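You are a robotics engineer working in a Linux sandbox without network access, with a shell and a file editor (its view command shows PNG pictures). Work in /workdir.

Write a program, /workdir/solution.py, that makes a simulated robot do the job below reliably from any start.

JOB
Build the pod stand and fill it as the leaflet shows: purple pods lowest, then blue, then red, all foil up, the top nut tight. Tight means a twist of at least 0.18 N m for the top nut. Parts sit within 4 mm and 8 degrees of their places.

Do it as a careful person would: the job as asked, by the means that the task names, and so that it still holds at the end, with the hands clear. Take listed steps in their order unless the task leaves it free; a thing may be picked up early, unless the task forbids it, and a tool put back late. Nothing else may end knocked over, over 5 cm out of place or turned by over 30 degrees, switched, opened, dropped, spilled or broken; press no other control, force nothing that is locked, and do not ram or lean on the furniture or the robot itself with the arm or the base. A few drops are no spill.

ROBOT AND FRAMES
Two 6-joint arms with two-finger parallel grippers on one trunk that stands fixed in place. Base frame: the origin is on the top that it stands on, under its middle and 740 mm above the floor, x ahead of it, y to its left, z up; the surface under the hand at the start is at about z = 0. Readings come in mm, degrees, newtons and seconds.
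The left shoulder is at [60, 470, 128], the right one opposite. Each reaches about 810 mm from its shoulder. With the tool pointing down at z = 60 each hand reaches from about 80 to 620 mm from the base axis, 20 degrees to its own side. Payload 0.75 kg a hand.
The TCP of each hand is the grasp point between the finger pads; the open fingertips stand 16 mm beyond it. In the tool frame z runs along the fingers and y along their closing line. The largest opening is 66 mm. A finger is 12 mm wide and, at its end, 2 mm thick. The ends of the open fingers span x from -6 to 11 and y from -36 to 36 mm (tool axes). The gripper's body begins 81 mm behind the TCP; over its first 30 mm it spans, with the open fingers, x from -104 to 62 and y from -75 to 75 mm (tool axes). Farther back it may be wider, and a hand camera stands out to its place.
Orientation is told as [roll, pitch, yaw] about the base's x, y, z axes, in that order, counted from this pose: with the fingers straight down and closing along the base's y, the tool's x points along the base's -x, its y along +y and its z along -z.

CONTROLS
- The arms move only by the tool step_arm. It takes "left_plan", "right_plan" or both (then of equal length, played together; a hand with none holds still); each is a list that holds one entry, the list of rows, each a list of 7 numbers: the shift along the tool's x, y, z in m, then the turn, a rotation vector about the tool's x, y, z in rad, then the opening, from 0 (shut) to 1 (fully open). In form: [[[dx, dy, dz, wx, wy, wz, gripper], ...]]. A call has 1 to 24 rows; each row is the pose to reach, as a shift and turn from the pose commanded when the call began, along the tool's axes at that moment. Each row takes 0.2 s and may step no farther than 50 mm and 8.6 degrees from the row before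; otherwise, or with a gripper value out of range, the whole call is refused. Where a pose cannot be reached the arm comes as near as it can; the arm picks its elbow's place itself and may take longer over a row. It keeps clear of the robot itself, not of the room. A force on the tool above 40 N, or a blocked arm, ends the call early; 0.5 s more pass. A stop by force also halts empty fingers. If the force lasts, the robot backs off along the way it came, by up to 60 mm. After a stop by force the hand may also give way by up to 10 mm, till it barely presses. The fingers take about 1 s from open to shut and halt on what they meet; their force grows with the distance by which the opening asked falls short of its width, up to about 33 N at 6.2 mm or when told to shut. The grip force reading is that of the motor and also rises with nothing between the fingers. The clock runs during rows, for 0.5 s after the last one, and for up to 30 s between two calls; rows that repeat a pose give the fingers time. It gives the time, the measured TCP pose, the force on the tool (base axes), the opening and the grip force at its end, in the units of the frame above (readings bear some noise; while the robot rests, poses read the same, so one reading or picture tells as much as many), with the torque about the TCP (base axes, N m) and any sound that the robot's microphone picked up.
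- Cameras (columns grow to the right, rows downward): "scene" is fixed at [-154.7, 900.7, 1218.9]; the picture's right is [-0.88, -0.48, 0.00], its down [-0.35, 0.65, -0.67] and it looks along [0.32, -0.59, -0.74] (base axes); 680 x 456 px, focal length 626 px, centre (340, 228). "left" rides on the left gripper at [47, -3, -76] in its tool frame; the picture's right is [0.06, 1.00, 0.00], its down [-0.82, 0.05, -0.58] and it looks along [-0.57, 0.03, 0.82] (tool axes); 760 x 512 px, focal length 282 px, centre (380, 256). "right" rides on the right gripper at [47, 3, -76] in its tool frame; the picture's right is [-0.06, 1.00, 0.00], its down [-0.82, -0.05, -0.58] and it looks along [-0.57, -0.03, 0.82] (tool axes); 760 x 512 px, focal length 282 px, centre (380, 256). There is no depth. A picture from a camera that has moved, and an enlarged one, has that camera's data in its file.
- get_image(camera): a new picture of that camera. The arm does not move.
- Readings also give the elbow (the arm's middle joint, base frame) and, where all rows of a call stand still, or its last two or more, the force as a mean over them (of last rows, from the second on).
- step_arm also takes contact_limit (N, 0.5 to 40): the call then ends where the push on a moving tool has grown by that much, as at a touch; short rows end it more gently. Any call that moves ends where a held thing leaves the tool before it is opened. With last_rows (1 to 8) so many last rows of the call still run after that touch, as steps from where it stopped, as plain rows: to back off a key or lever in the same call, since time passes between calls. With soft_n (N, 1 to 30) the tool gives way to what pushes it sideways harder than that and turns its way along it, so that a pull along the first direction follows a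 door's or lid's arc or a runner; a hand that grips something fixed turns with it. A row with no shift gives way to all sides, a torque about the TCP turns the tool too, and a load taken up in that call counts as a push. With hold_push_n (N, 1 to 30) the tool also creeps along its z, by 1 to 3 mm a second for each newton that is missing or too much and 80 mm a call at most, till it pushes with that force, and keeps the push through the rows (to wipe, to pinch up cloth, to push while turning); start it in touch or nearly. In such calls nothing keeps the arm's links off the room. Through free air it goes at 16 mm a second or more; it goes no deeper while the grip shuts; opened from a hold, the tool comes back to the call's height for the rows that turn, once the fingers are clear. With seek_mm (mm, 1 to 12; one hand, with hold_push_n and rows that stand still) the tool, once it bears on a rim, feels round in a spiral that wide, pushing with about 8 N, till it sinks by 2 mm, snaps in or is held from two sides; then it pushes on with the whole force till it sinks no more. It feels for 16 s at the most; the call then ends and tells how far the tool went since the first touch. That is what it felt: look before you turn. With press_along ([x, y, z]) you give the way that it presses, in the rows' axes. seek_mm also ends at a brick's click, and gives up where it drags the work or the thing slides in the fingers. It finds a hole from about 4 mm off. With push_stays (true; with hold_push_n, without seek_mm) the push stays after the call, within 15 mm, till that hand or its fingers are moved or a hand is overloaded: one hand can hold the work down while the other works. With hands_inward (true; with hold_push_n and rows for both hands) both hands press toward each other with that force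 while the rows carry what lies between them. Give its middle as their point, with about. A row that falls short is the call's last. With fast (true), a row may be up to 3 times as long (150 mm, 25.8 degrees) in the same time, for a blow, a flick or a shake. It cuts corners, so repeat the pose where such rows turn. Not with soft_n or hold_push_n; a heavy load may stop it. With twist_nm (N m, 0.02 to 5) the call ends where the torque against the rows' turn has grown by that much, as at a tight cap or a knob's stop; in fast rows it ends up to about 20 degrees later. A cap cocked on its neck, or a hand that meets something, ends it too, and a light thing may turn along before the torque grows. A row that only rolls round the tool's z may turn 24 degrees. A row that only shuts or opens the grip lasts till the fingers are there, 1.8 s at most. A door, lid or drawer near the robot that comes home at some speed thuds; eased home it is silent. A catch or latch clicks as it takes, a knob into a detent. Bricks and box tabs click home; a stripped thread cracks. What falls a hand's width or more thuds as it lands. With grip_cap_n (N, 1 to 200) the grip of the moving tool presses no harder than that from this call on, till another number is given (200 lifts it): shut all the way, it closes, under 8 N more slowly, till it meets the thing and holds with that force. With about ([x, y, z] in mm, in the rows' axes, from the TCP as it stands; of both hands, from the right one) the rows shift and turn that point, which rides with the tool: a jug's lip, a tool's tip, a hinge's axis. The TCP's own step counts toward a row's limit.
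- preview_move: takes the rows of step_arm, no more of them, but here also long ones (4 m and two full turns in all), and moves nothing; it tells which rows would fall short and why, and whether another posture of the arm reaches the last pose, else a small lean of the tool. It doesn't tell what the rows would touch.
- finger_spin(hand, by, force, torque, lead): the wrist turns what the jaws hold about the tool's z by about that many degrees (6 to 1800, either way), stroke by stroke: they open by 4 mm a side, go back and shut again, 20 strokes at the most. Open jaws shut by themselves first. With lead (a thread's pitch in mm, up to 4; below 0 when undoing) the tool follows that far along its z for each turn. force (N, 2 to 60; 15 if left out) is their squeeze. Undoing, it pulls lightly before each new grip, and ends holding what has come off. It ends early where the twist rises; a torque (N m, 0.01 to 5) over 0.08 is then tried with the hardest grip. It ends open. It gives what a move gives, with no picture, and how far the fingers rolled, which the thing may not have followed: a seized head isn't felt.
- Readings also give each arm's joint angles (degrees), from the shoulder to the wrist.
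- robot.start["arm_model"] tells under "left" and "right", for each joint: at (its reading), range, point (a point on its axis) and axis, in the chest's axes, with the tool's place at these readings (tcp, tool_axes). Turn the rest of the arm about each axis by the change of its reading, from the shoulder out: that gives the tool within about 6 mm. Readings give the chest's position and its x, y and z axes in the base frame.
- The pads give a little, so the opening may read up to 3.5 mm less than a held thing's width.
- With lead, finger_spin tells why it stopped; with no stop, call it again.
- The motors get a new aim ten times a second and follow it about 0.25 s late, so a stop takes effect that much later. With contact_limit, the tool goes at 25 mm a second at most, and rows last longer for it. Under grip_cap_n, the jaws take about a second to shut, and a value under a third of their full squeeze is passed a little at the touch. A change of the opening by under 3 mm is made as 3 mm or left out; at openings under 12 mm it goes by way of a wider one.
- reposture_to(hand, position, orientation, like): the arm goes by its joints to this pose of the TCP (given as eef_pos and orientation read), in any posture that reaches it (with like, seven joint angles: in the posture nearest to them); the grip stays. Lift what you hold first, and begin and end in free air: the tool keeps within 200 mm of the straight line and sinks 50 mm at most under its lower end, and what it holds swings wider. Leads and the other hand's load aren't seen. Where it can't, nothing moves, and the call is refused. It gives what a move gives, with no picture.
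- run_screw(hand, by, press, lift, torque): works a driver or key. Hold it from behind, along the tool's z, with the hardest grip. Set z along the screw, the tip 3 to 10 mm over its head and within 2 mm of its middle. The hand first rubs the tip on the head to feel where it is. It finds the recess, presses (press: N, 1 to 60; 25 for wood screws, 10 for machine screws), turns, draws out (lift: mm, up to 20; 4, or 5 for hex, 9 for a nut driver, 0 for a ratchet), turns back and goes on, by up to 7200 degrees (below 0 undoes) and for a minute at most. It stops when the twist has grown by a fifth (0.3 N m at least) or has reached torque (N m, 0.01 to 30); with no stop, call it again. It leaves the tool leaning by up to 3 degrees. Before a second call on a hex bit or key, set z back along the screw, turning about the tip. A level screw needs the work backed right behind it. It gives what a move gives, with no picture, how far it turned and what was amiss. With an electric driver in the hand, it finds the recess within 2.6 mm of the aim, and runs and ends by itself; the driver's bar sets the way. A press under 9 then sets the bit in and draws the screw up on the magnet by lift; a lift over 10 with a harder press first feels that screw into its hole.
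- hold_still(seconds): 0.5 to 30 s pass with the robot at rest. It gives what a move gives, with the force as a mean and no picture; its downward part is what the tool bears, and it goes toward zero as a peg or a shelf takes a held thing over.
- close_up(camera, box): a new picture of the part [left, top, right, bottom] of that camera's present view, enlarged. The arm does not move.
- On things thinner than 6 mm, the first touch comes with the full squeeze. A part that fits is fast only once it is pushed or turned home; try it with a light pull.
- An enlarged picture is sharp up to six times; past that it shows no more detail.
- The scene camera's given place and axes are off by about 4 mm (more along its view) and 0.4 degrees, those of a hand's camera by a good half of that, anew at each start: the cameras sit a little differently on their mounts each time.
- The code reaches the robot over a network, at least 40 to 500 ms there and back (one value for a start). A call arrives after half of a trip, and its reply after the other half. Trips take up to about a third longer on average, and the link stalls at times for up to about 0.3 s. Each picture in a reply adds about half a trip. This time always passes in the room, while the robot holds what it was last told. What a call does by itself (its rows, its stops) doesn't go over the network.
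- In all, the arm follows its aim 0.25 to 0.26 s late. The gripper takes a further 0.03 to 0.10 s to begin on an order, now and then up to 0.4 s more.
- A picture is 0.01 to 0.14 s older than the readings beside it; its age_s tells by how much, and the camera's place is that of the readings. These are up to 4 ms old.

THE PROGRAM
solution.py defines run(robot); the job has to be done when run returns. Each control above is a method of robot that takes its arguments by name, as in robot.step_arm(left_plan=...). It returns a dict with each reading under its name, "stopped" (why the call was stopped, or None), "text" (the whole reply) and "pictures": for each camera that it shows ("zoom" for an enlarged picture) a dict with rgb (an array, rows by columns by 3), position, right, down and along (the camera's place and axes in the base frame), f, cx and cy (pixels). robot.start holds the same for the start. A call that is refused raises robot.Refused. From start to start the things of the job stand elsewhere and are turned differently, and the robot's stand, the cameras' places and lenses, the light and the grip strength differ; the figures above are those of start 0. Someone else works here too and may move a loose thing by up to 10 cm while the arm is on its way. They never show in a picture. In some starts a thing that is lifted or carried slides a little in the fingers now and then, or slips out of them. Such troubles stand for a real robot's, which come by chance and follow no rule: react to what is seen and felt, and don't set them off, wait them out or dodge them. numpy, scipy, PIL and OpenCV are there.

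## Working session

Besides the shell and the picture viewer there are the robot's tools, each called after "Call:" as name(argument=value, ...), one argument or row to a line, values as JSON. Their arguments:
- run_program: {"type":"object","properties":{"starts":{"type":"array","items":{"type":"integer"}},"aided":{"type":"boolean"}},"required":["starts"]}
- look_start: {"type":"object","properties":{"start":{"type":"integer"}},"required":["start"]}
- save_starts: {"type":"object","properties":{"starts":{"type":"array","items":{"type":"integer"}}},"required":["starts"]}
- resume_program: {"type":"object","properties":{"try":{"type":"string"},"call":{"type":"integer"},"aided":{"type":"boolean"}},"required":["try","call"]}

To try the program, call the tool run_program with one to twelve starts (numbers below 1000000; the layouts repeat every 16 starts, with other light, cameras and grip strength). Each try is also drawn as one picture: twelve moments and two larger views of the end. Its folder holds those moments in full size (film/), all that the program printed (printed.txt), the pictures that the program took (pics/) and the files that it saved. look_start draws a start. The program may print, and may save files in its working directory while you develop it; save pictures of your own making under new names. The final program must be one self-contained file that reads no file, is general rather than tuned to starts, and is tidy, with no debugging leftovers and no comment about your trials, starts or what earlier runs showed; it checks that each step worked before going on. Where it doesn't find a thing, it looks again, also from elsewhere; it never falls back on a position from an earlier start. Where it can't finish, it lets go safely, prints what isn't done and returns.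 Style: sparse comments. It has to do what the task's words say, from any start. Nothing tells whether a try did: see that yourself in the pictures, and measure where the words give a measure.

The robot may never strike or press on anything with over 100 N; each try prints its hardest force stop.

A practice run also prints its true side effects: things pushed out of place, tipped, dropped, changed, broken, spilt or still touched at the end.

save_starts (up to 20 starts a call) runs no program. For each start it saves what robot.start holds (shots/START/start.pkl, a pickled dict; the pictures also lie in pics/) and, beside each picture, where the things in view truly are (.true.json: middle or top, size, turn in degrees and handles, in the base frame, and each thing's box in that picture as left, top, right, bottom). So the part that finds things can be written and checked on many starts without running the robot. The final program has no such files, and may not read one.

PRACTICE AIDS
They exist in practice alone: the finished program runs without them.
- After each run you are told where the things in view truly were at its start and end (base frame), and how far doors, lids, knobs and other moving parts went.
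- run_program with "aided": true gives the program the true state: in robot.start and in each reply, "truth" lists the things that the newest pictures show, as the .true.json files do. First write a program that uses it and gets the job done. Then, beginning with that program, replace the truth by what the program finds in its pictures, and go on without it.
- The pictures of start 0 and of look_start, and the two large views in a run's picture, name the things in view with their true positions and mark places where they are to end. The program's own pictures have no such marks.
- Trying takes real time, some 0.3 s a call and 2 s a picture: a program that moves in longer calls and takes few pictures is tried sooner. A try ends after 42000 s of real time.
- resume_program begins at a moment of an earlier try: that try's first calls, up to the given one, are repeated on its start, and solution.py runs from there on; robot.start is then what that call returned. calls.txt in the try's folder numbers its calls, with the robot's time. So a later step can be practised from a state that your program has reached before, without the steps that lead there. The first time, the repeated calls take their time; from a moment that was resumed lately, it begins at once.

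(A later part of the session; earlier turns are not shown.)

View /workdir/runs/003_start2/pics/001_zoom.png

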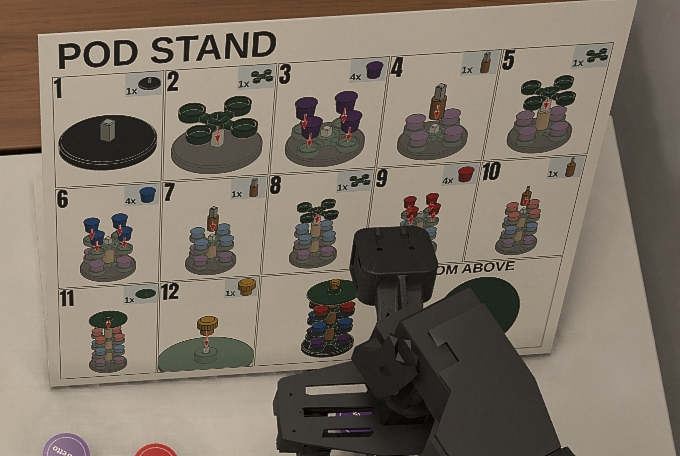

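View /workdir/runs/003_start2/film.png

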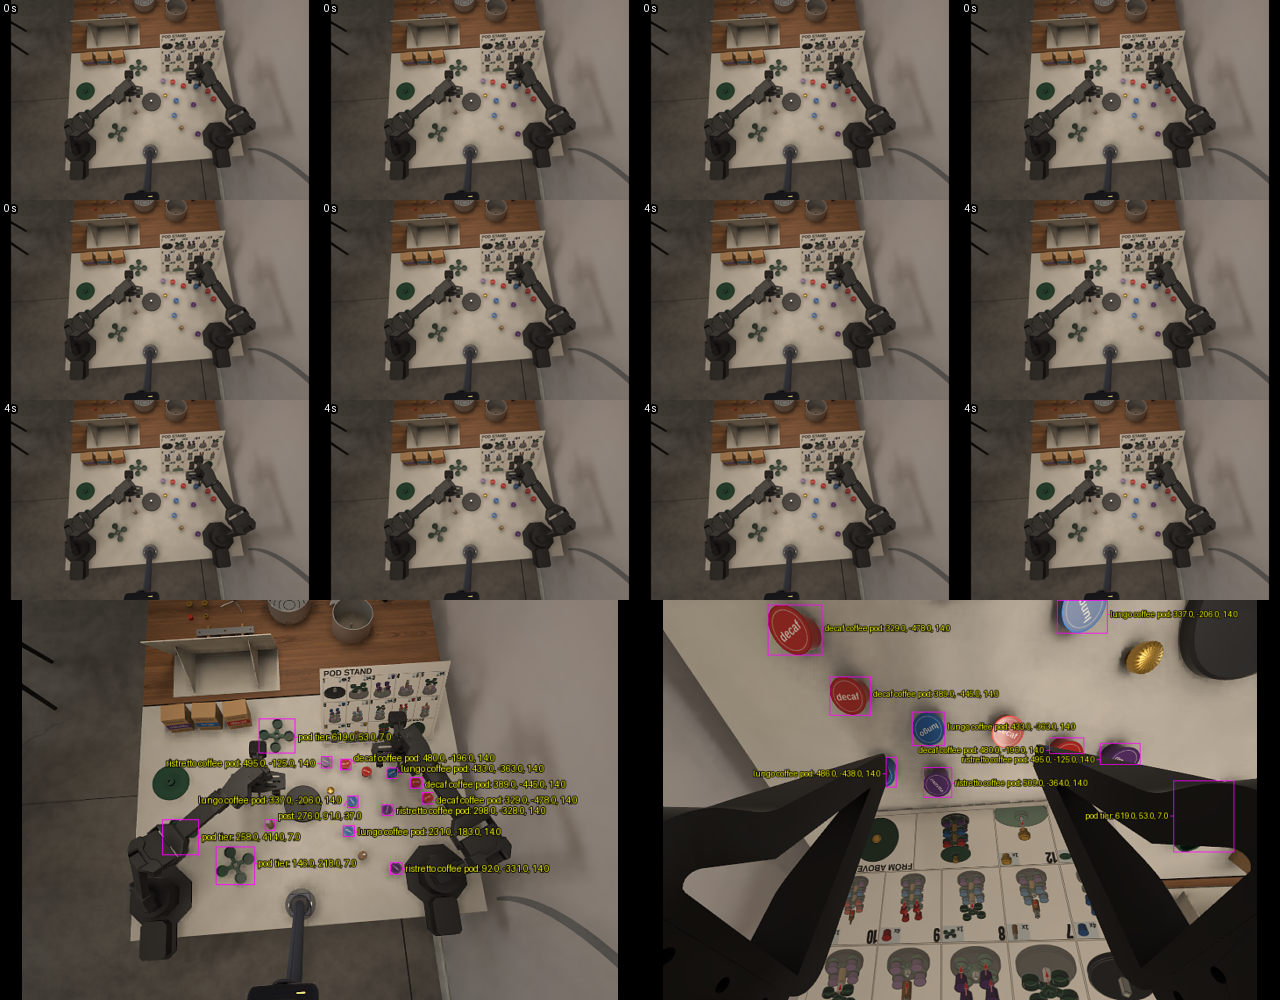

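```bash
cd /workdir; mkdir -p dev; cat > solution.py <<'EOF'
import json, pickle, time
import numpy as np
from scipy.spatial.transform import Rotation as Rot
R0 = np.diag([-1., 1., -1.])
def rot(rpy): return Rot.from_euler('xyz', rpy, degrees=True).as_matrix() @ R0
LOG = []
def run(robot):
    st = dict(robot.start)
    def note(tag, r):
        st.update({k: v for k, v in r.items()})
        LOG.append((tag, {k: v for k, v in r.items()}))
    def move(h, p, rpy, g=1.0, hold=2):
        p0 = np.array(st[h + '_eef_pos']); Rm = rot(st[h + '_orientation'])
        d = Rm.T @ (np.array(p) - p0); w = Rot.from_matrix(Rm.T @ rot(rpy)).as_rotvec()
        n = int(max(np.linalg.norm(d) / 35, np.degrees(np.linalg.norm(w)) / 7, 1) + 1)
        rows = [list(d / 1000 * min(1, (i + 1) / n)) + list(w * min(1, (i + 1) / n)) + [g] for i in range(n + hold)]
        t = time.time()
        r = robot.step_arm(**{h + '_plan': [rows]})
        note('move', r)
        print(h, p, rpy, '->', r[h + '_eef_pos'], r[h + '_orientation'], r[h + '_force'], r['time_s'], list(r['pictures']), r['stopped'], round(time.time() - t, 2))
        return r
    r = move('right', [330, -250, 200], [0, -30, 0])
    print(r['text'])
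    r = move('right', [330, -250, 200], [0, -30, 0])
    r = move('right', [330, -250, 200], [0, -30, 0])
    note('z', robot.close_up(camera='right', box=[200, 140, 560, 382]))
    note('z', robot.get_image(camera='right'))
    r = move('left', [330, 250, 200], [0, 0, 0])
    note('z', robot.get_image(camera='scene'))
    r = move('left', [300, -70, 130], [0, 0, 0])
    r = move('left', [300, -70, 130], [0, 0, 0])
    note('z', robot.get_image(camera='left'))
    print(robot.preview_move(left_plan=[[[0.1, 0, 0, 0, 0, 0, 1]]]))
    pickle.dump(LOG, open('log.pkl', 'wb'))
EOF
```

```text
(no output)
```

Call:
run_program(
  starts=[2],
  aided=true,
)

```text
start 2: the program ran to its end; ended at 16 s after 11 calls; force stops 0; side effects: none; picture: runs/004_start2/film.png
truly, at the start (base frame, mm): pod tier middle [146.0, 218.0, 7.0], turned 111.0 degrees; ristretto coffee pod middle [92.0, -331.0, 14.0], turned 45.0 degrees; ristretto coffee pod middle [495.0, -125.0, 14.0], turned 56.0 degrees; ristretto coffee pod middle [509.0, -364.0, 14.0], turned 31.0 degrees; ristretto coffee pod middle [298.0, -328.0, 14.0], turned -21.0 degrees; post middle [276.0, 91.0, 37.0], turned 174.0 degrees; pod tier middle [258.0, 414.0, 7.0], turned -163.0 degrees; lungo coffee pod middle [433.0, -363.0, 14.0], turned -66.0 degrees; lungo coffee pod middle [231.0, -183.0, 14.0], turned 60.0 degrees; lungo coffee pod middle [337.0, -206.0, 14.0], turned -148.0 degrees; lungo coffee pod middle [486.0, -438.0, 14.0], turned 81.0 degrees; post middle [377.0, 165.0, 37.0], turned -133.0 degrees; pod tier middle [619.0, 53.0, 7.0], turned 83.0 degrees; decaf coffee pod middle [329.0, -478.0, 14.0], turned 112.0 degrees; decaf coffee pod middle [389.0, -445.0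, 14.0], turned 87.0 degrees; decaf coffee pod middle [480.0, -196.0, 14.0], turned -84.0 degrees
truly, at the end (base frame, mm): pod tier middle [146.0, 218.0, 7.0], turned 111.0 degrees; ristretto coffee pod middle [92.0, -331.0, 14.0], turned 45.0 degrees; ristretto coffee pod middle [495.0, -125.0, 14.0], turned 56.0 degrees; ristretto coffee pod middle [509.0, -364.0, 14.0], turned 31.0 degrees; post middle [276.0, 91.0, 37.0], turned 174.0 degrees; pod tier middle [258.0, 414.0, 7.0], turned -163.0 degrees; lungo coffee pod middle [433.0, -363.0, 14.0], turned -66.0 degrees; lungo coffee pod middle [231.0, -183.0, 14.0], turned 60.0 degrees; lungo coffee pod middle [337.0, -206.0, 14.0], turned -148.0 degrees; lungo coffee pod middle [486.0, -438.0, 14.0], turned 81.0 degrees; post middle [377.0, 165.0, 37.0], turned -133.0 degrees; pod tier middle [619.0, 53.0, 7.0], turned 83.0 degrees; decaf coffee pod middle [329.0, -478.0, 14.0], turned 112.0 degrees; decaf coffee pod middle [389.0, -445.0, 14.0], turned 87.0 degrees; decaf coffee pod middle [480.0, -196.0, 14.0], turned -84.0 degrees; decaf coffee pod middle [444.0, -271.0, 14.0], turned 61.0 degrees
0.6] [-3.5, 7.3, -1.4] 13.2 [] None 1.81
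left [300, -70, 130] [0, 0, 0] -> [300.3, -45.2, 136.2] [0.2, -0.4, -0.6] [-3.4, 6.5, -0.1] 14.5 [] None 0.65
{'stopped': None, 'text': 'every row is in reach', 'every row is in reach': '', 'truth': [{'name': 'pod tier', 'centre': [146.0, 218.0, 7.0], 'size': [136.0, 136.0, 14.0], 'yaw': 111.0, 'tilt': 0, 'foot_top_z': [0.0, 14.0]}, {'name': 'ristretto coffee pod', 'centre': [92.0, -331.0, 14.0], 'size': [38.0, 38.0, 27.0], 'yaw': 45.0, 'tilt': 0, 'foot_top_z': [0.0, 27.0]}, {'name': 'ristretto coffee pod', 'centre': [495.0, -125.0, 14.0], 'size': [38.0, 38.0, 27.0], 'yaw': 56.0, 'tilt': 0, 'foot_top_z': [0.0, 27.0]}, {'name': 'ristretto coffee pod', 'centre': [509.0, -364.0, 14.0], 'size': [38.0, 38.0, 27.0], 'yaw': 31.0, 'tilt': 0, 'foot_top_z': [0.0, 27.0]}, {'name': 'post', 'centre': [276.0, 91.0, 37.0], 'size': [28.0, 28.0, 74.0], 'yaw': 174.0, 'tilt': 0, 'foot_top_z': [0.0, 74.0]}, {'name': 'pod tier', 'centre': [258.0, 414.0, 7.0], 'size': [136.0, 136.0, 14.0], 'yaw': -163.0, 'tilt': 0, 'foot_top_z': [0.0, 14.0]}, {'name': 'lungo coffee pod', 'centre': [433.0, -363.0, 14.0], 'size': [38.0, 38.0, 27.0], 'yaw': -66.0, 'tilt': 0, 'foot_top_z': [0.0, 27.0]}, {'name': 'lungo coffee pod', 'centre': [231.0, -183.0, 14.0], 'size': [38.0, 38.0, 27.0], 'yaw': 60.0, 'tilt': 0, 'foot_top_z': [0.0, 27.0]}, {'name': 'lungo coffee pod', 'centre': [337.0, -206.0, 14.0], 'size': [38.0, 38.0, 27.0], 'yaw': -148.0, 'tilt': 0, 'foot_top_z': [0.0, 27.0]}, {'name': 'lungo coffee pod', 'centre': [486.0, -438.0, 14.0], 'size': [38.0, 38.0, 27.0], 'yaw': 81.0, 'tilt': 0, 'foot_top_z': [0.0, 27.0]}, {'name': 'post', 'centre': [377.0, 165.0, 37.0], 'size': [28.0, 28.0, 74.0], 'yaw': -133.0, 'tilt': 0, 'foot_top_z': [0.0, 74.0]}, {'name': 'pod tier', 'centre': [619.0, 53.0, 7.0], 'size': [136.0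, 136.0, 14.0], 'yaw': 83.0, 'tilt': 0, 'foot_top_z': [0.0, 14.0]}, {'name': 'decaf coffee pod', 'centre': [329.0, -478.0, 14.0], 'size': [38.0, 38.0, 27.0], 'yaw': 112.0, 'tilt': 0, 'foot_top_z': [0.0, 27.0]}, {'name': 'decaf coffee pod', 'centre': [389.0, -445.0, 14.0], 'size': [38.0, 38.0, 27.0], 'yaw': 87.0, 'tilt': 0, 'foot_top_z': [0.0, 27.0]}, {'name': 'decaf coffee pod', 'centre': [480.0, -196.0, 14.0], 'size': [38.0, 38.0, 27.0], 'yaw': -84.0, 'tilt': 0, 'foot_top_z': [0.0, 27.0]}, {'name': 'decaf coffee pod', 'centre': [444.0, -271.0, 14.0], 'size': [38.0, 38.0, 27.0], 'yaw': 61.0, 'tilt': 0, 'foot_top_z': [0.0, 27.0]}], 'pictures': {}}
```

```bash
cd /workdir; ls -R runs/004_start2 | grep -v '^[01]._'; cut -c1-300 runs/004_start2/printed.txt; cat runs/004_start2/calls.txt
```

```text
runs/004_start2:
calls.txt
film
film.png
log.pkl
pics
printed.txt
solution.py

runs/004_start2/film:

runs/004_start2/pics:
000_left.json
000_left.png
000_right.json
000_right.png
000_scene.json
000_scene.png
005_zoom.json
005_zoom.png
006_right.json
006_right.png
008_scene.json
008_scene.png
011_left.json
011_left.png
right [330, -250, 200] [0, -30, 0] -> [332.3, -250.0, 198.5] [-0.6, -30.1, 0.2] [4.1, 3.9, 2.0] 2.1 [] None 1.27
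time_s: 2.1
left_eef_pos: [340.8, 86.6, 210.2]
left_orientation: [1.2, 1.0, -0.5]
left_force: [-0.6, 1.8, -1.7]
left_mean force: [-1.35, 1.78, -1.48]
left_moment: [-0.08, -0.02, 0.0]
left_grip_width: 66.1
left_grasp_force: 0.0
left_joint angles: [53.8, 25.5, 0.0, 57.5, 0.1, 98.6, 53.3]
left_elbow: [167.9, 322.1, 373.0]
right_eef_pos: [332.3, -250.0, 198.5]
right_orientation: [-0.6, -30.1, 0.2]
right_force: [4.1, 3.9, 2.0]
right_mean force: [3.61, 3.62, 0.91]
right_moment: [-0.07, 0.13, 0.0]
right_grip_width: 66.1
right_grasp_force: 0.0
right_joint angles: [52.1, -13.6, 0.0, 115.6, -27.0, 61.8, 61.6]
right_elbow: [52.1, -480.1, 434.0]
right joints allow a turn about the tool's z of: [110.0, -230.0]
chest position: [0.0, -0.0, 128.0]
chest axes: [[1.0, 0.0, 0.0], [0.0, 1.0, 0.0], [0.0, 0.0, 1.0]]
right [330, -250, 200] [0, -30, 0] -> [329.4, -249.3, 200.9] [0.1, -29.9, -0.2] [3.8, 3.4, 0.5] 3.9 [] None 1.01
right [330, -250, 200] [0, -30, 0] -> [328.9, -249.7, 199.4] [0.2, -30.0, 0.1] [2.9, 4.6, 1.7] 5.7 [] None 0.99
left [330, 250, 200] [0, 0, 0] -> [331.1, 247.5, 196.9] [-0.3, 0.1, 0.2] [5.1, -5.3, 1.4] 9.5 [] None 1.41
left [300, -70, 130] [0, 0, 0] -> [299.6, -43.9, 133.5] [0.7, -0.2, -0.6] [-3.5, 7.3, -1.4] 13.2 [] None 1.81
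left [300, -70, 130] [0, 0, 0] -> [300.3, -45.2, 136.2] [0.2, -0.4, -0.6] [-3.4, 6.5, -0.1] 14.5 [] None 0.65
{'stopped': None, 'text': 'every row is in reach', 'every row is in reach': '', 'truth': [{'name': 'pod tier', 'centre': [146.0, 218.0, 7.0], 'size': [136.0, 136.0, 14.0], 'yaw': 111.0, 'tilt': 0, 'foot_top_z': [0.0, 14.0]}, {'name': 'ristretto coffee pod', 'centre': [92.0, -331.0, 14.0], 'size': [3
1 2.1 s step_arm
2 3.9 s step_arm
3 5.7 s step_arm
4 6.3 s close_up
5 6.9 s get_image
6 9.5 s step_arm
7 10.0 s get_image
8 13.2 s step_arm
9 14.5 s step_arm
10 15.0 s get_image
11 15.7 s preview_move
```

View /workdir/runs/004_start2/pics/005_zoom.png

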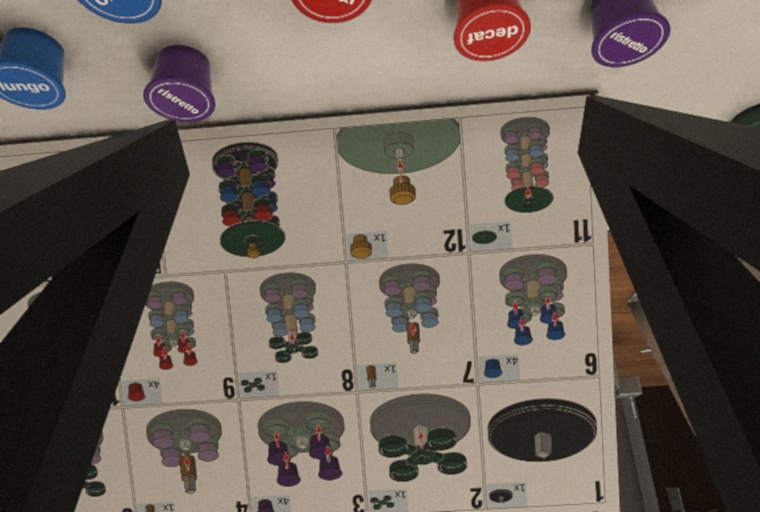

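View /workdir/runs/004_start2/pics/011_left.png

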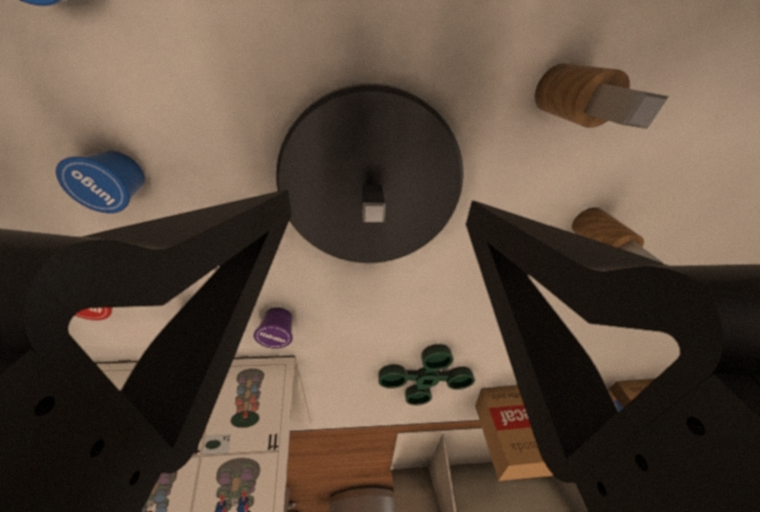

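```bash
cd /workdir; python3 -c "
import pickle
L=pickle.load(open('runs/004_start2/log.pkl','rb'))
for tag,r in L:
    if r['pictures']:
        print(list(r['pictures']), [(t['name'][:9],t['centre']) for t in r['truth']])
        print(list(r.keys()))
print(L[-2][1]['text'])
"; cat runs/004_start2/pics/011_left.json runs/004_start2/pics/005_zoom.json
```

```text
['zoom'] [('pod tier', [146.0, 218.0, 7.0]), ('ristretto', [92.0, -331.0, 14.0]), ('ristretto', [495.0, -125.0, 14.0]), ('ristretto', [509.0, -364.0, 14.0]), ('ristretto', [298.0, -328.0, 14.0]), ('post', [276.0, 91.0, 37.0]), ('pod tier', [258.0, 414.0, 7.0]), ('lungo cof', [433.0, -363.0, 14.0]), ('lungo cof', [231.0, -183.0, 14.0]), ('lungo cof', [337.0, -206.0, 14.0]), ('lungo cof', [486.0, -438.0, 14.0]), ('post', [377.0, 165.0, 37.0]), ('pod tier', [619.0, 53.0, 7.0]), ('decaf cof', [329.0, -478.0, 14.0]), ('decaf cof', [389.0, -445.0, 14.0]), ('decaf cof', [480.0, -196.0, 14.0])]
['stopped', 'text', '2.11 times; it has an f, cx and cy of its own', 'truth', 'pictures']
['right'] [('pod tier', [146.0, 218.0, 7.0]), ('ristretto', [92.0, -331.0, 14.0]), ('ristretto', [495.0, -125.0, 14.0]), ('ristretto', [509.0, -364.0, 14.0]), ('ristretto', [298.0, -328.0, 14.0]), ('post', [276.0, 91.0, 37.0]), ('pod tier', [258.0, 414.0, 7.0]), ('lungo cof', [433.0, -363.0, 14.0]), ('lungo cof', [231.0, -183.0, 14.0]), ('lungo cof', [337.0, -206.0, 14.0]), ('lungo cof', [486.0, -438.0, 14.0]), ('post', [377.0, 165.0, 37.0]), ('pod tier', [619.0, 53.0, 7.0]), ('decaf cof', [329.0, -478.0, 14.0]), ('decaf cof', [389.0, -445.0, 14.0]), ('decaf cof', [480.0, -196.0, 14.0])]
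['stopped', 'text', 'taken', 'truth', 'pictures']
['scene'] [('pod tier', [146.0, 218.0, 7.0]), ('ristretto', [92.0, -331.0, 14.0]), ('ristretto', [495.0, -125.0, 14.0]), ('ristretto', [509.0, -364.0, 14.0]), ('post', [276.0, 91.0, 37.0]), ('pod tier', [258.0, 414.0, 7.0]), ('lungo cof', [433.0, -363.0, 14.0]), ('lungo cof', [231.0, -183.0, 14.0]), ('lungo cof', [337.0, -206.0, 14.0]), ('lungo cof', [486.0, -438.0, 14.0]), ('post', [377.0, 165.0, 37.0]), ('pod tier', [619.0, 53.0, 7.0]), ('decaf cof', [329.0, -478.0, 14.0]), ('decaf cof', [389.0, -445.0, 14.0]), ('decaf cof', [480.0, -196.0, 14.0]), ('decaf cof', [444.0, -271.0, 14.0])]
['stopped', 'text', 'taken', 'truth', 'pictures']
['left'] [('pod tier', [146.0, 218.0, 7.0]), ('ristretto', [92.0, -331.0, 14.0]), ('ristretto', [495.0, -125.0, 14.0]), ('ristretto', [509.0, -364.0, 14.0]), ('post', [276.0, 91.0, 37.0]), ('pod tier', [258.0, 414.0, 7.0]), ('lungo cof', [433.0, -363.0, 14.0]), ('lungo cof', [231.0, -183.0, 14.0]), ('lungo cof', [337.0, -206.0, 14.0]), ('lungo cof', [486.0, -438.0, 14.0]), ('post', [377.0, 165.0, 37.0]), ('pod tier', [619.0, 53.0, 7.0]), ('decaf cof', [329.0, -478.0, 14.0]), ('decaf cof', [389.0, -445.0, 14.0]), ('decaf cof', [480.0, -196.0, 14.0]), ('decaf cof', [444.0, -271.0, 14.0])]
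['stopped', 'text', 'taken', 'truth', 'pictures']
time_s: 14.5
left_eef_pos: [300.3, -45.2, 136.2]
left_orientation: [0.2, -0.4, -0.6]
left_force: [-3.4, 6.5, -0.1]
left_moment: [-0.06, -0.06, -0.05]
left_grip_width: 66.1
left_grasp_force: 0.1
left_joint angles: [65.2, 56.1, 0.0, 16.5, -0.5, 107.4, 64.4]
left_elbow: [179.0, 214.1, 246.0]
left hand out of reach, approached as far as the arm can: row 1 (row 1: the arm is stretched; short by 12.0 mm and 0.0 degrees)
right_eef_pos: [328.8, -249.7, 199.4]
right_orientation: [0.2, -30.0, 0.1]
right_force: [2.8, 5.1, 1.7]
right_moment: [-0.01, 0.11, -0.12]
right_grip_width: 66.1
right_grasp_force: 0.1
right_joint angles: [52.4, -14.4, 0.0, 116.1, -26.6, 61.4, 61.6]
right_elbow: [49.9, -483.0, 433.2]
left joints allow a turn about the tool's z of: [240.0, -110.0]
chest position: [0.0, -0.0, 128.0]
chest axes: [[1.0, 0.0, 0.0], [0.0, 1.0, 0.0], [0.0, 0.0, 1.0]]
{"position": [253.3, -47.7, 211.7], "right": [-0.0505, 0.9987, 0.0035], "down": [0.8128, 0.039, 0.5812], "along": [0.5802, 0.0321, -0.8138], "f": 282.3, "cx": 380.0, "cy": 256.0, "age_s": 0.088}{"position": [251.3, -247.7, 240.4], "right": [0.0476, 0.9983, 0.0343], "down": [0.4204, -0.0512, 0.9059], "along": [0.9061, -0.0287, -0.4221], "f": 596.1, "cx": 380.0, "cy": 245.4, "age_s": 0.079}
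```

```bash
cd /workdir; cat > dev/lib0.py <<'EOF'
import json, pickle, time
import numpy as np
from scipy.spatial.transform import Rotation as Rot
R0 = np.diag([-1., 1., -1.])
def rot(rpy): return Rot.from_euler('xyz', rpy, degrees=True).as_matrix() @ R0
def ypose(yaw, tilt=0): return Rot.from_euler('ZY', [yaw, -tilt], degrees=True).as_matrix() @ R0
class B:
    def __init__(s, robot):
        s.r = robot; s.st = dict(robot.start); s.log = [('start', dict(robot.start))]; s.g = {'left': 1., 'right': 1.}
    def note(s, tag, r):
        s.st.update(r); d = dict(s.st); d['pictures'] = r.get('pictures', {}); d.pop('arm_model', None); s.log.append((tag, d)); return r
    def pose(s, h): return np.array(s.st[h + '_eef_pos']), rot(s.st[h + '_orientation'])
    def rel(s, h, dw, ww=(0, 0, 0), hold=1, step=35, tag='move', **kw):
        p0, Rm = s.pose(h)
        d = Rm.T @ np.array(dw, float); w = Rm.T @ np.array(ww, float)
        n = int(max(np.linalg.norm(d) / step, np.degrees(np.linalg.norm(w)) / 7.5) + 1)
        if n + hold > 24:
            s.rel(h, np.array(dw) / 2, np.array(ww) / 2, 0, step, tag, **kw)
            return s.rel(h, np.array(dw) / 2, np.array(ww) / 2, hold, step, tag, **kw)
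        rows = [list(d / 1000 * min(1, (i + 1) / n)) + list(w * min(1, (i + 1) / n)) + [s.g[h]] for i in range(n + hold)]
        r = s.r.step_arm(**{h + '_plan': [rows]}, **kw)
        if r['stopped'] or 'out of reach' in r['text']: print('  !!', r['stopped'], [l for l in r['text'].split('\n') if 'reach' in l])
        return s.note(tag, r)
    def move(s, h, p, R, n=1, **kw):
        for i in range(n):
            p0, Rm = s.pose(h)
            r = s.rel(h, np.array(p) - p0, Rot.from_matrix(R @ Rm.T).as_rotvec(), **kw)
        return r
    def grip(s, h, g, **kw):
        s.g[h] = g
        return s.note('grip', s.r.step_arm(**{h + '_plan': [[[0, 0, 0, 0, 0, 0, g]] * 2]}, **kw))
    def img(s, c, tag='img'): return s.note(tag, s.r.get_image(camera=c))['pictures'][c]
    def zoom(s, c, box, tag='zoom'): return s.note(tag, s.r.close_up(camera=c, box=[int(b) for b in box]))['pictures']['zoom']
    def show(s, h, t=''): print(t, h, s.st[h + '_eef_pos'], s.st[h + '_orientation'], 'F', s.st[h + '_force'], 'M', s.st[h + '_moment'], 'w', s.st[h + '_grip_width'], s.st[h + '_grasp_force'], 't', s.st['time_s'])
    def save(s): pickle.dump(s.log, open('log.pkl', 'wb'))
EOF
cat > dev/e1.py <<'EOF'
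def run(robot):
    b = B(robot)
    def look(h, p, yaw, tilt, name, half=130):
        R = ypose(yaw, tilt)
        b.move(h, np.array(p) , R, 2)
        b.show(h, name)
        b.img(h, name)
        b.zoom(h, [380 - half * 1.484, 170 - half, 380 + half * 1.484, 170 + half], name)
    look('left', [377, 165, 110], -40, 0, 'post', 100)
    look('left', [350, 190, 100], -40, 0, 'post', 100)
    b.move('left', [350, 190, 160], ypose(-40))
    look('left', [170, 200, 70], -40, 0, 'tier')
    b.move('left', [300, 300, 160], ypose(0))
    look('left', [440, 440, 90], 0, 0, 'lid')
    b.move('left', [300, 300, 160], ypose(0))
    look('right', [330, -130, 110], 50, 0, 'nut')
    look('right', [335, -30, 90], 50, 0, 'base')
    b.move('right', [300, -130, 160], ypose(50))
    look('right', [160, -215, 110], 50, 0, 'toppost')
    b.move('right', [300, -230, 160], ypose(50))
    look('right', [298, -328, 60], 30, 0, 'pod', 100)
    b.img('scene')
    b.save()
EOF
cat dev/lib0.py dev/e1.py > solution.py
```

```text
(no output)
```

Call:
run_program(
  starts=[2],
)

```text
start 2: the program ran to its end; ended at 50 s after 38 calls; force stops 0; side effects: none; picture: runs/005_start2/film.png
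truly, at the start (base frame, mm): pod tier middle [146.0, 218.0, 7.0], turned 111.0 degrees; ristretto coffee pod middle [92.0, -331.0, 14.0], turned 45.0 degrees; ristretto coffee pod middle [495.0, -125.0, 14.0], turned 56.0 degrees; ristretto coffee pod middle [509.0, -364.0, 14.0], turned 31.0 degrees; ristretto coffee pod middle [298.0, -328.0, 14.0], turned -21.0 degrees; post middle [276.0, 91.0, 37.0], turned 174.0 degrees; pod tier middle [258.0, 414.0, 7.0], turned -163.0 degrees; lungo coffee pod middle [433.0, -363.0, 14.0], turned -66.0 degrees; lungo coffee pod middle [231.0, -183.0, 14.0], turned 60.0 degrees; lungo coffee pod middle [337.0, -206.0, 14.0], turned -148.0 degrees; lungo coffee pod middle [486.0, -438.0, 14.0], turned 81.0 degrees; post middle [377.0, 165.0, 37.0], turned -133.0 degrees; pod tier middle [619.0, 53.0, 7.0], turned 83.0 degrees; decaf coffee pod middle [329.0, -478.0, 14.0], turned 112.0 degrees; decaf coffee pod middle [389.0, -445.0, 14.0], turned 87.0 degrees; decaf coffee pod middle [480.0, -196.0, 14.0], turned -84.0 degrees
truly, at the end (base frame, mm): pod tier middle [146.0, 218.0, 7.0], turned 111.0 degrees; ristretto coffee pod middle [92.0, -331.0, 14.0], turned 45.0 degrees; ristretto coffee pod middle [495.0, -125.0, 14.0], turned 56.0 degrees; ristretto coffee pod middle [509.0, -364.0, 14.0], turned 31.0 degrees; ristretto coffee pod middle [298.0, -328.0, 14.0], turned -21.0 degrees; post middle [276.0, 91.0, 37.0], turned 174.0 degrees; pod tier middle [258.0, 414.0, 7.0], turned -163.0 degrees; lungo coffee pod middle [433.0, -363.0, 14.0], turned -66.0 degrees; lungo coffee pod middle [231.0, -183.0, 14.0], turned 60.0 degrees; lungo coffee pod middle [337.0, -206.0, 14.0], turned -148.0 degrees; lungo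 coffee pod middle [486.0, -438.0, 14.0], turned 81.0 degrees; post middle [377.0, 165.0, 37.0], turned -133.0 degrees; pod tier middle [619.0, 53.0, 7.0], turned 83.0 degrees; decaf coffee pod middle [329.0, -478.0, 14.0], turned 112.0 degrees; decaf coffee pod middle [389.0, -445.0, 14.0], turned 87.0 degrees; decaf coffee pod middle [480.0, -196.0, 14.0], turned -84.0 degrees
post left [376.3, 164.5, 109.8] [-0.2, 0.2, -40.0] F [5.6, -6.3, -1.0] M [0.01, -0.01, 0.06] w 66.1 0.1 t 3.5
post left [348.6, 193.1, 100.5] [0.0, 0.1, -40.1] F [-0.7, 0.7, -1.0] M [-0.03, -0.02, -0.05] w 66.1 0.2 t 7.8
tier left [169.3, 200.4, 70.1] [-0.2, -0.4, -39.5] F [2.9, -5.7, -0.3] M [0.1, 0.0, -0.02] w 66.1 0.1 t 14.4
lid left [442.1, 438.3, 88.5] [-0.2, -0.1, 0.1] F [1.9, -1.5, -0.9] M [-0.02, -0.01, 0.07] w 66.1 0.0 t 22.0
nut right [331.0, -130.0, 109.2] [-0.1, 0.1, 50.1] F [-3.4, -5.1, -1.5] M [-0.1, -0.01, 0.02] w 66.1 0.1 t 29.7
base right [335.3, -28.6, 90.7] [0.1, -0.2, 50.2] F [-2.7, -3.4, 0.2] M [-0.07, 0.03, 0.11] w 66.1 0.0 t 34.2
toppost right [160.1, -216.0, 111.1] [-0.1, -0.3, 49.9] F [2.4, 4.3, 0.5] M [-0.06, 0.04, 0.04] w 66.1 0.0 t 41.0
pod right [297.4, -327.1, 59.0] [0.2, 0.1, 30.1] F [4.1, 3.4, -0.4] M [-0.02, 0.04, 0.04] w 66.1 0.0 t 47.9
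```

```bash
cd /workdir; cat > dev/mont.py <<'EOF'
import sys, cv2, numpy as np
def mont(ims, out, cols=2, scale=1.0):
    ims = [cv2.imread(i) if isinstance(i, str) else i for i in ims]
    h = max(i.shape[0] for i in ims); w = max(i.shape[1] for i in ims)
    rows = (len(ims) + cols - 1) // cols
    M = np.zeros((rows * h, cols * w, 3), np.uint8)
    for k, i in enumerate(ims): M[k // cols * h:k // cols * h + i.shape[0], k % cols * w:k % cols * w + i.shape[1]] = i
    if scale != 1: M = cv2.resize(M, None, fx=scale, fy=scale, interpolation=cv2.INTER_AREA)
    cv2.imwrite(out, M)
if __name__ == '__main__':
    mont(sys.argv[4:], sys.argv[1], int(sys.argv[2]), float(sys.argv[3]))
EOF
ls runs/005_start2/pics/*.png; z=(runs/005_start2/pics/*zoom.png); python3 dev/mont.py /tmp/a.png 2 0.9 ${z[@]:0:4};  python3 dev/mont.py /tmp/b.png 2 0.9 ${z[@]:4:4}
```

```text
runs/005_start2/pics/000_left.png
runs/005_start2/pics/000_right.png
runs/005_start2/pics/000_scene.png
runs/005_start2/pics/003_left.png
runs/005_start2/pics/004_zoom.png
runs/005_start2/pics/008_left.png
runs/005_start2/pics/009_zoom.png
runs/005_start2/pics/014_left.png
runs/005_start2/pics/015_zoom.png
runs/005_start2/pics/020_left.png
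runs/005_start2/pics/021_zoom.png
runs/005_start2/pics/026_right.png
runs/005_start2/pics/027_zoom.png
runs/005_start2/pics/031_right.png
runs/005_start2/pics/032_zoom.png
runs/005_start2/pics/037_right.png
runs/005_start2/pics/038_zoom.png
runs/005_start2/pics/043_right.png
runs/005_start2/pics/044_zoom.png
runs/005_start2/pics/045_scene.png
```

View /tmp/a.png

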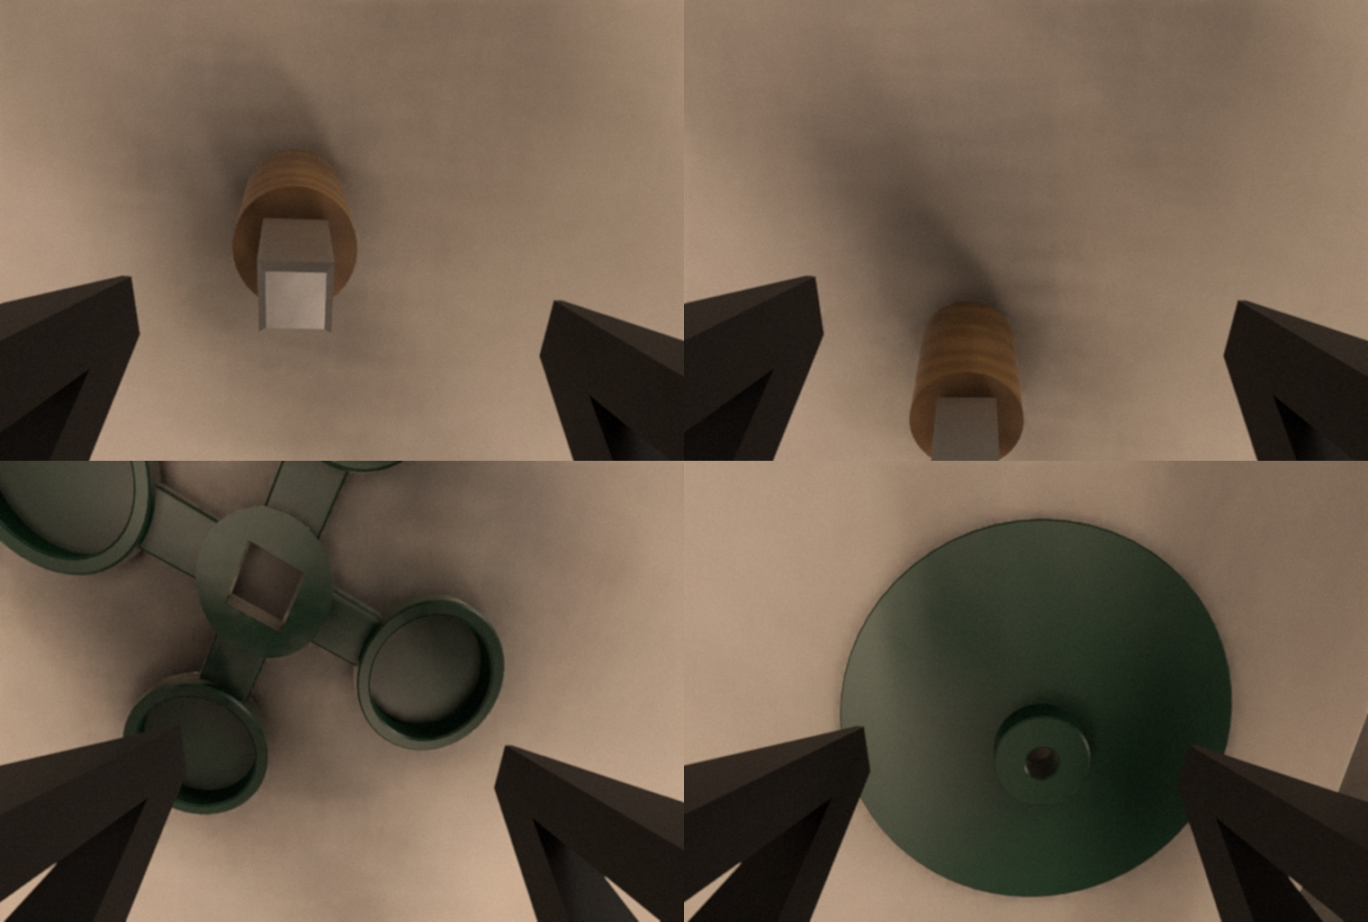

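View /tmp/b.png

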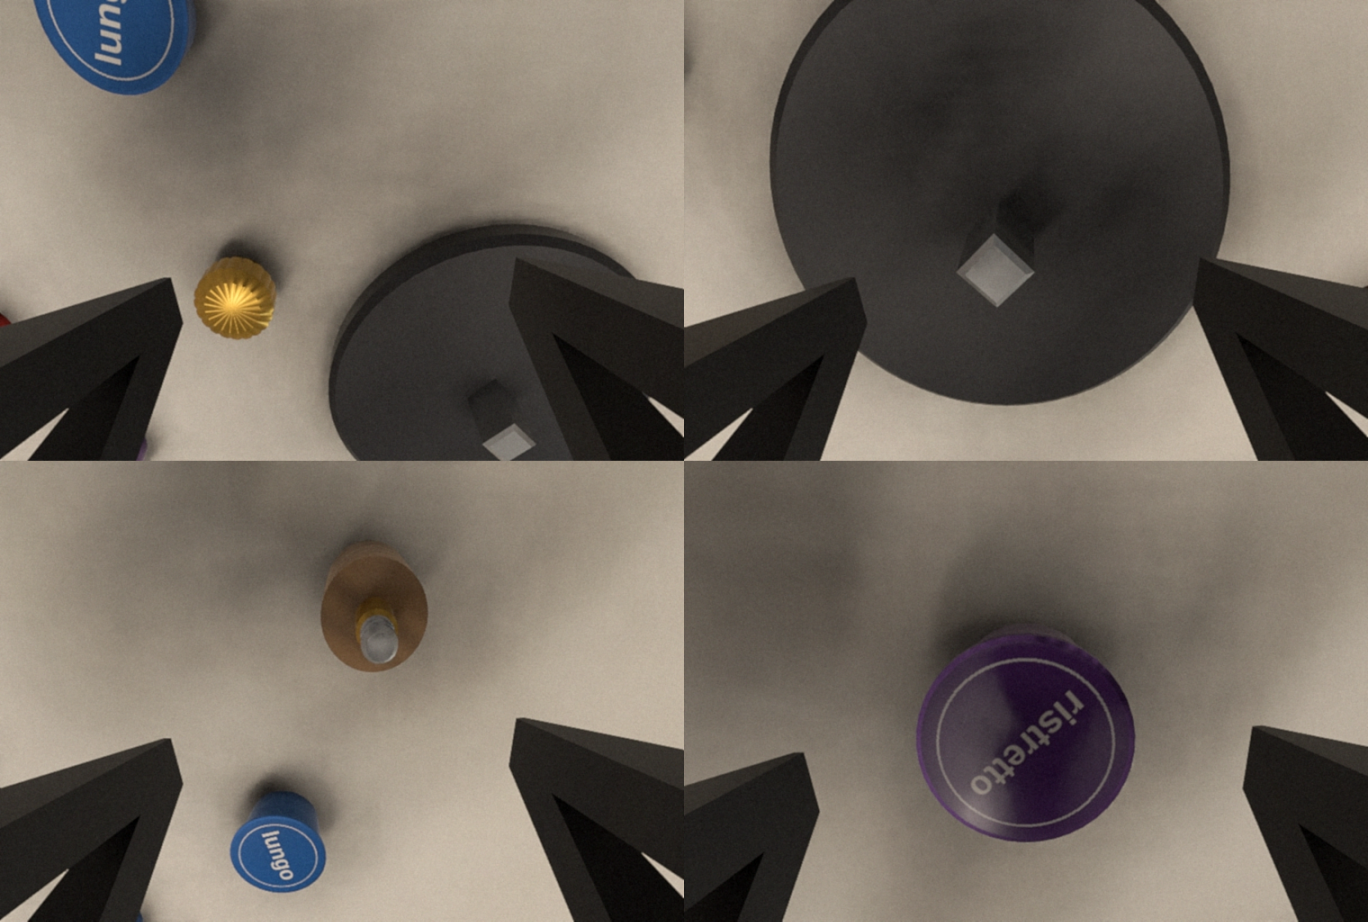

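```bash
cd /workdir; python3 -c "
import json,glob
S=set()
for f in glob.glob('shots/*/pics/*.true.json'):
    for t in json.load(open(f))['things']: S.add((t['name'],tuple(t['size']),tuple(t['foot_top_z']),t['tilt']))
print(S)"; python3 dev/mont.py /tmp/a.png 3 0.75 shots/{8,9,10,11,12,13,14,15}/pics/000_scene.png
```

```text
{('ristretto coffee pod', (38.0, 38.0, 27.0), (0.0, 27.0), 0), ('pod tier', (136.0, 136.0, 14.0), (0.0, 14.0), 0), ('decaf coffee pod', (38.0, 38.0, 27.0), (0.0, 27.0), 0), ('post', (28.0, 28.0, 74.0), (0.0, 74.0), 0), ('lungo coffee pod', (38.0, 38.0, 27.0), (0.0, 27.0), 0)}
```

View /tmp/a.png

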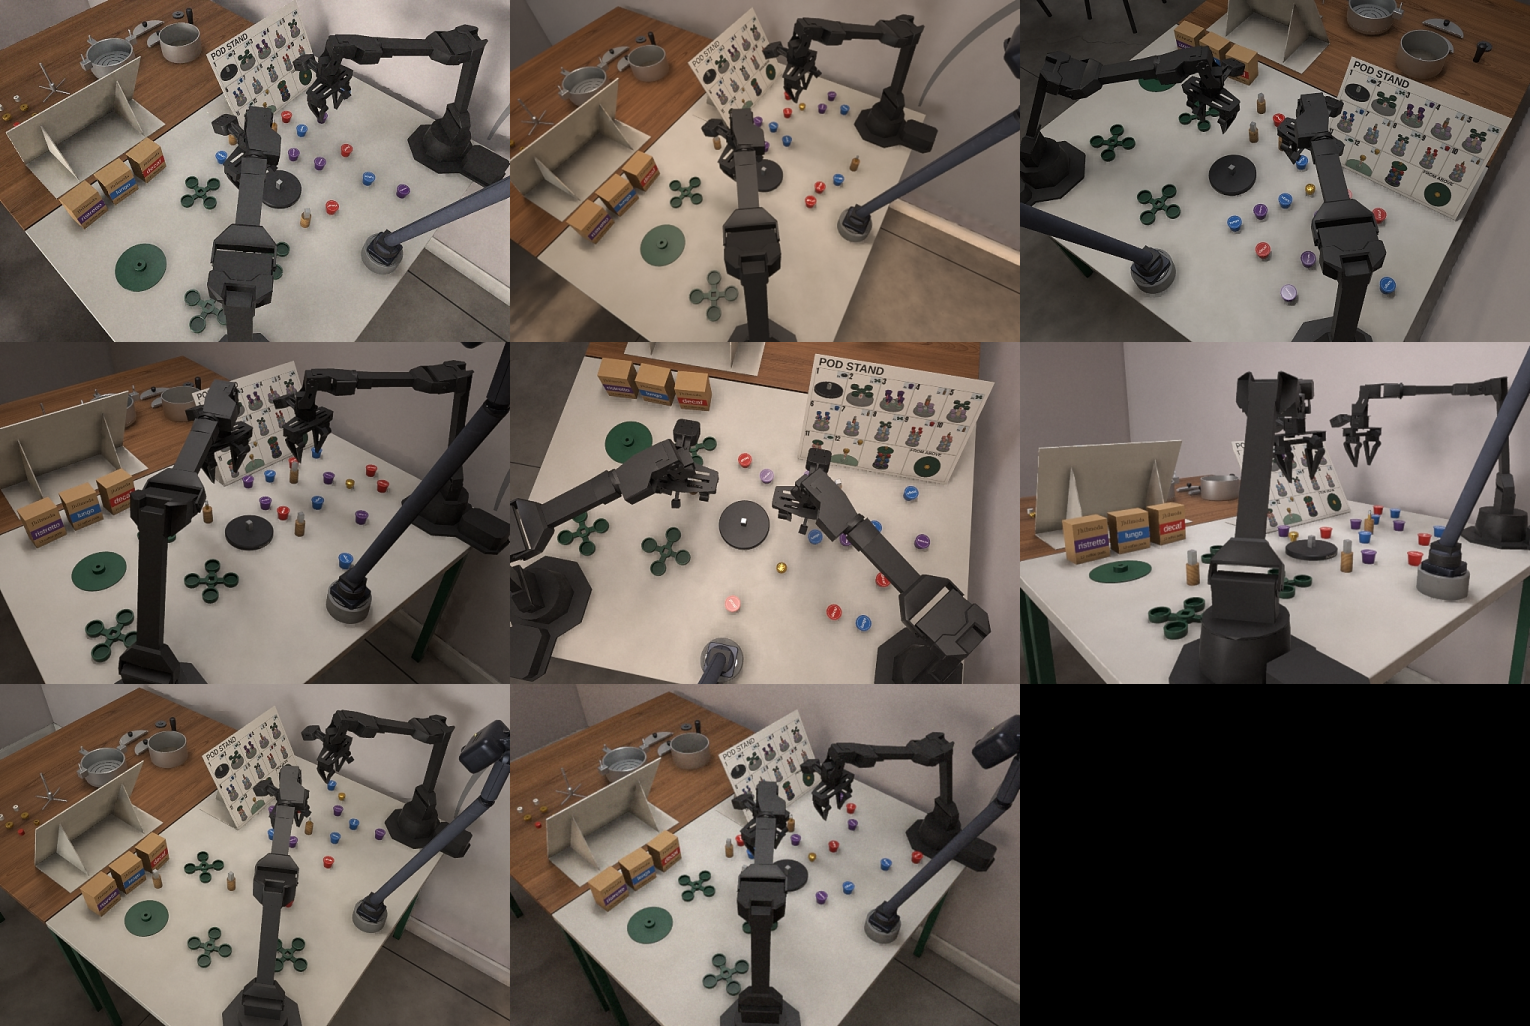

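```bash
cd /workdir; cat > dev/e2.py <<'EOF'
def run(robot):
    b = B(robot)
    def z(u, v, hw=57): b.zoom('scene', [u - hw, v - hw * .67, u + hw, v + hw * .67])
    if robot.start['pictures']['scene']['position'][2] < 500:
        z(410, 282); z(134, 306); z(208, 366); z(490, 262); z(210, 300)
    else:
        b.move('left', [250, 500, 200], ypose(0)); b.move('right', [230, -380, 200], ypose(0))
        b.img('scene')
        def look(h, p, yaw, tilt, name, box=(190, 60, 570, 316)):
            b.move(h, np.array(p), ypose(yaw, tilt), 2); b.show(h, name); b.img(h, name); b.zoom(h, box, name)
        b.move('right', [150, -300, 200], ypose(80))
        look('right', [147, -270, 80], 80, 45, 'toppost')
        b.move('right', [150, -300, 200], ypose(80))
        look('right', [345, -160, 70], 60, 45, 'nut')
        b.move('right', [300, -300, 200], ypose(0))
        look('left', [400, 440, 50], 0, 45, 'lid')
        b.move('left', [250, 350, 200], ypose(-90))
        look('left', [146, 290, 60], -90, 35, 'tier')
    b.save()
EOF
cat dev/lib0.py dev/e2.py > solution.py
```

```text
(no output)
```

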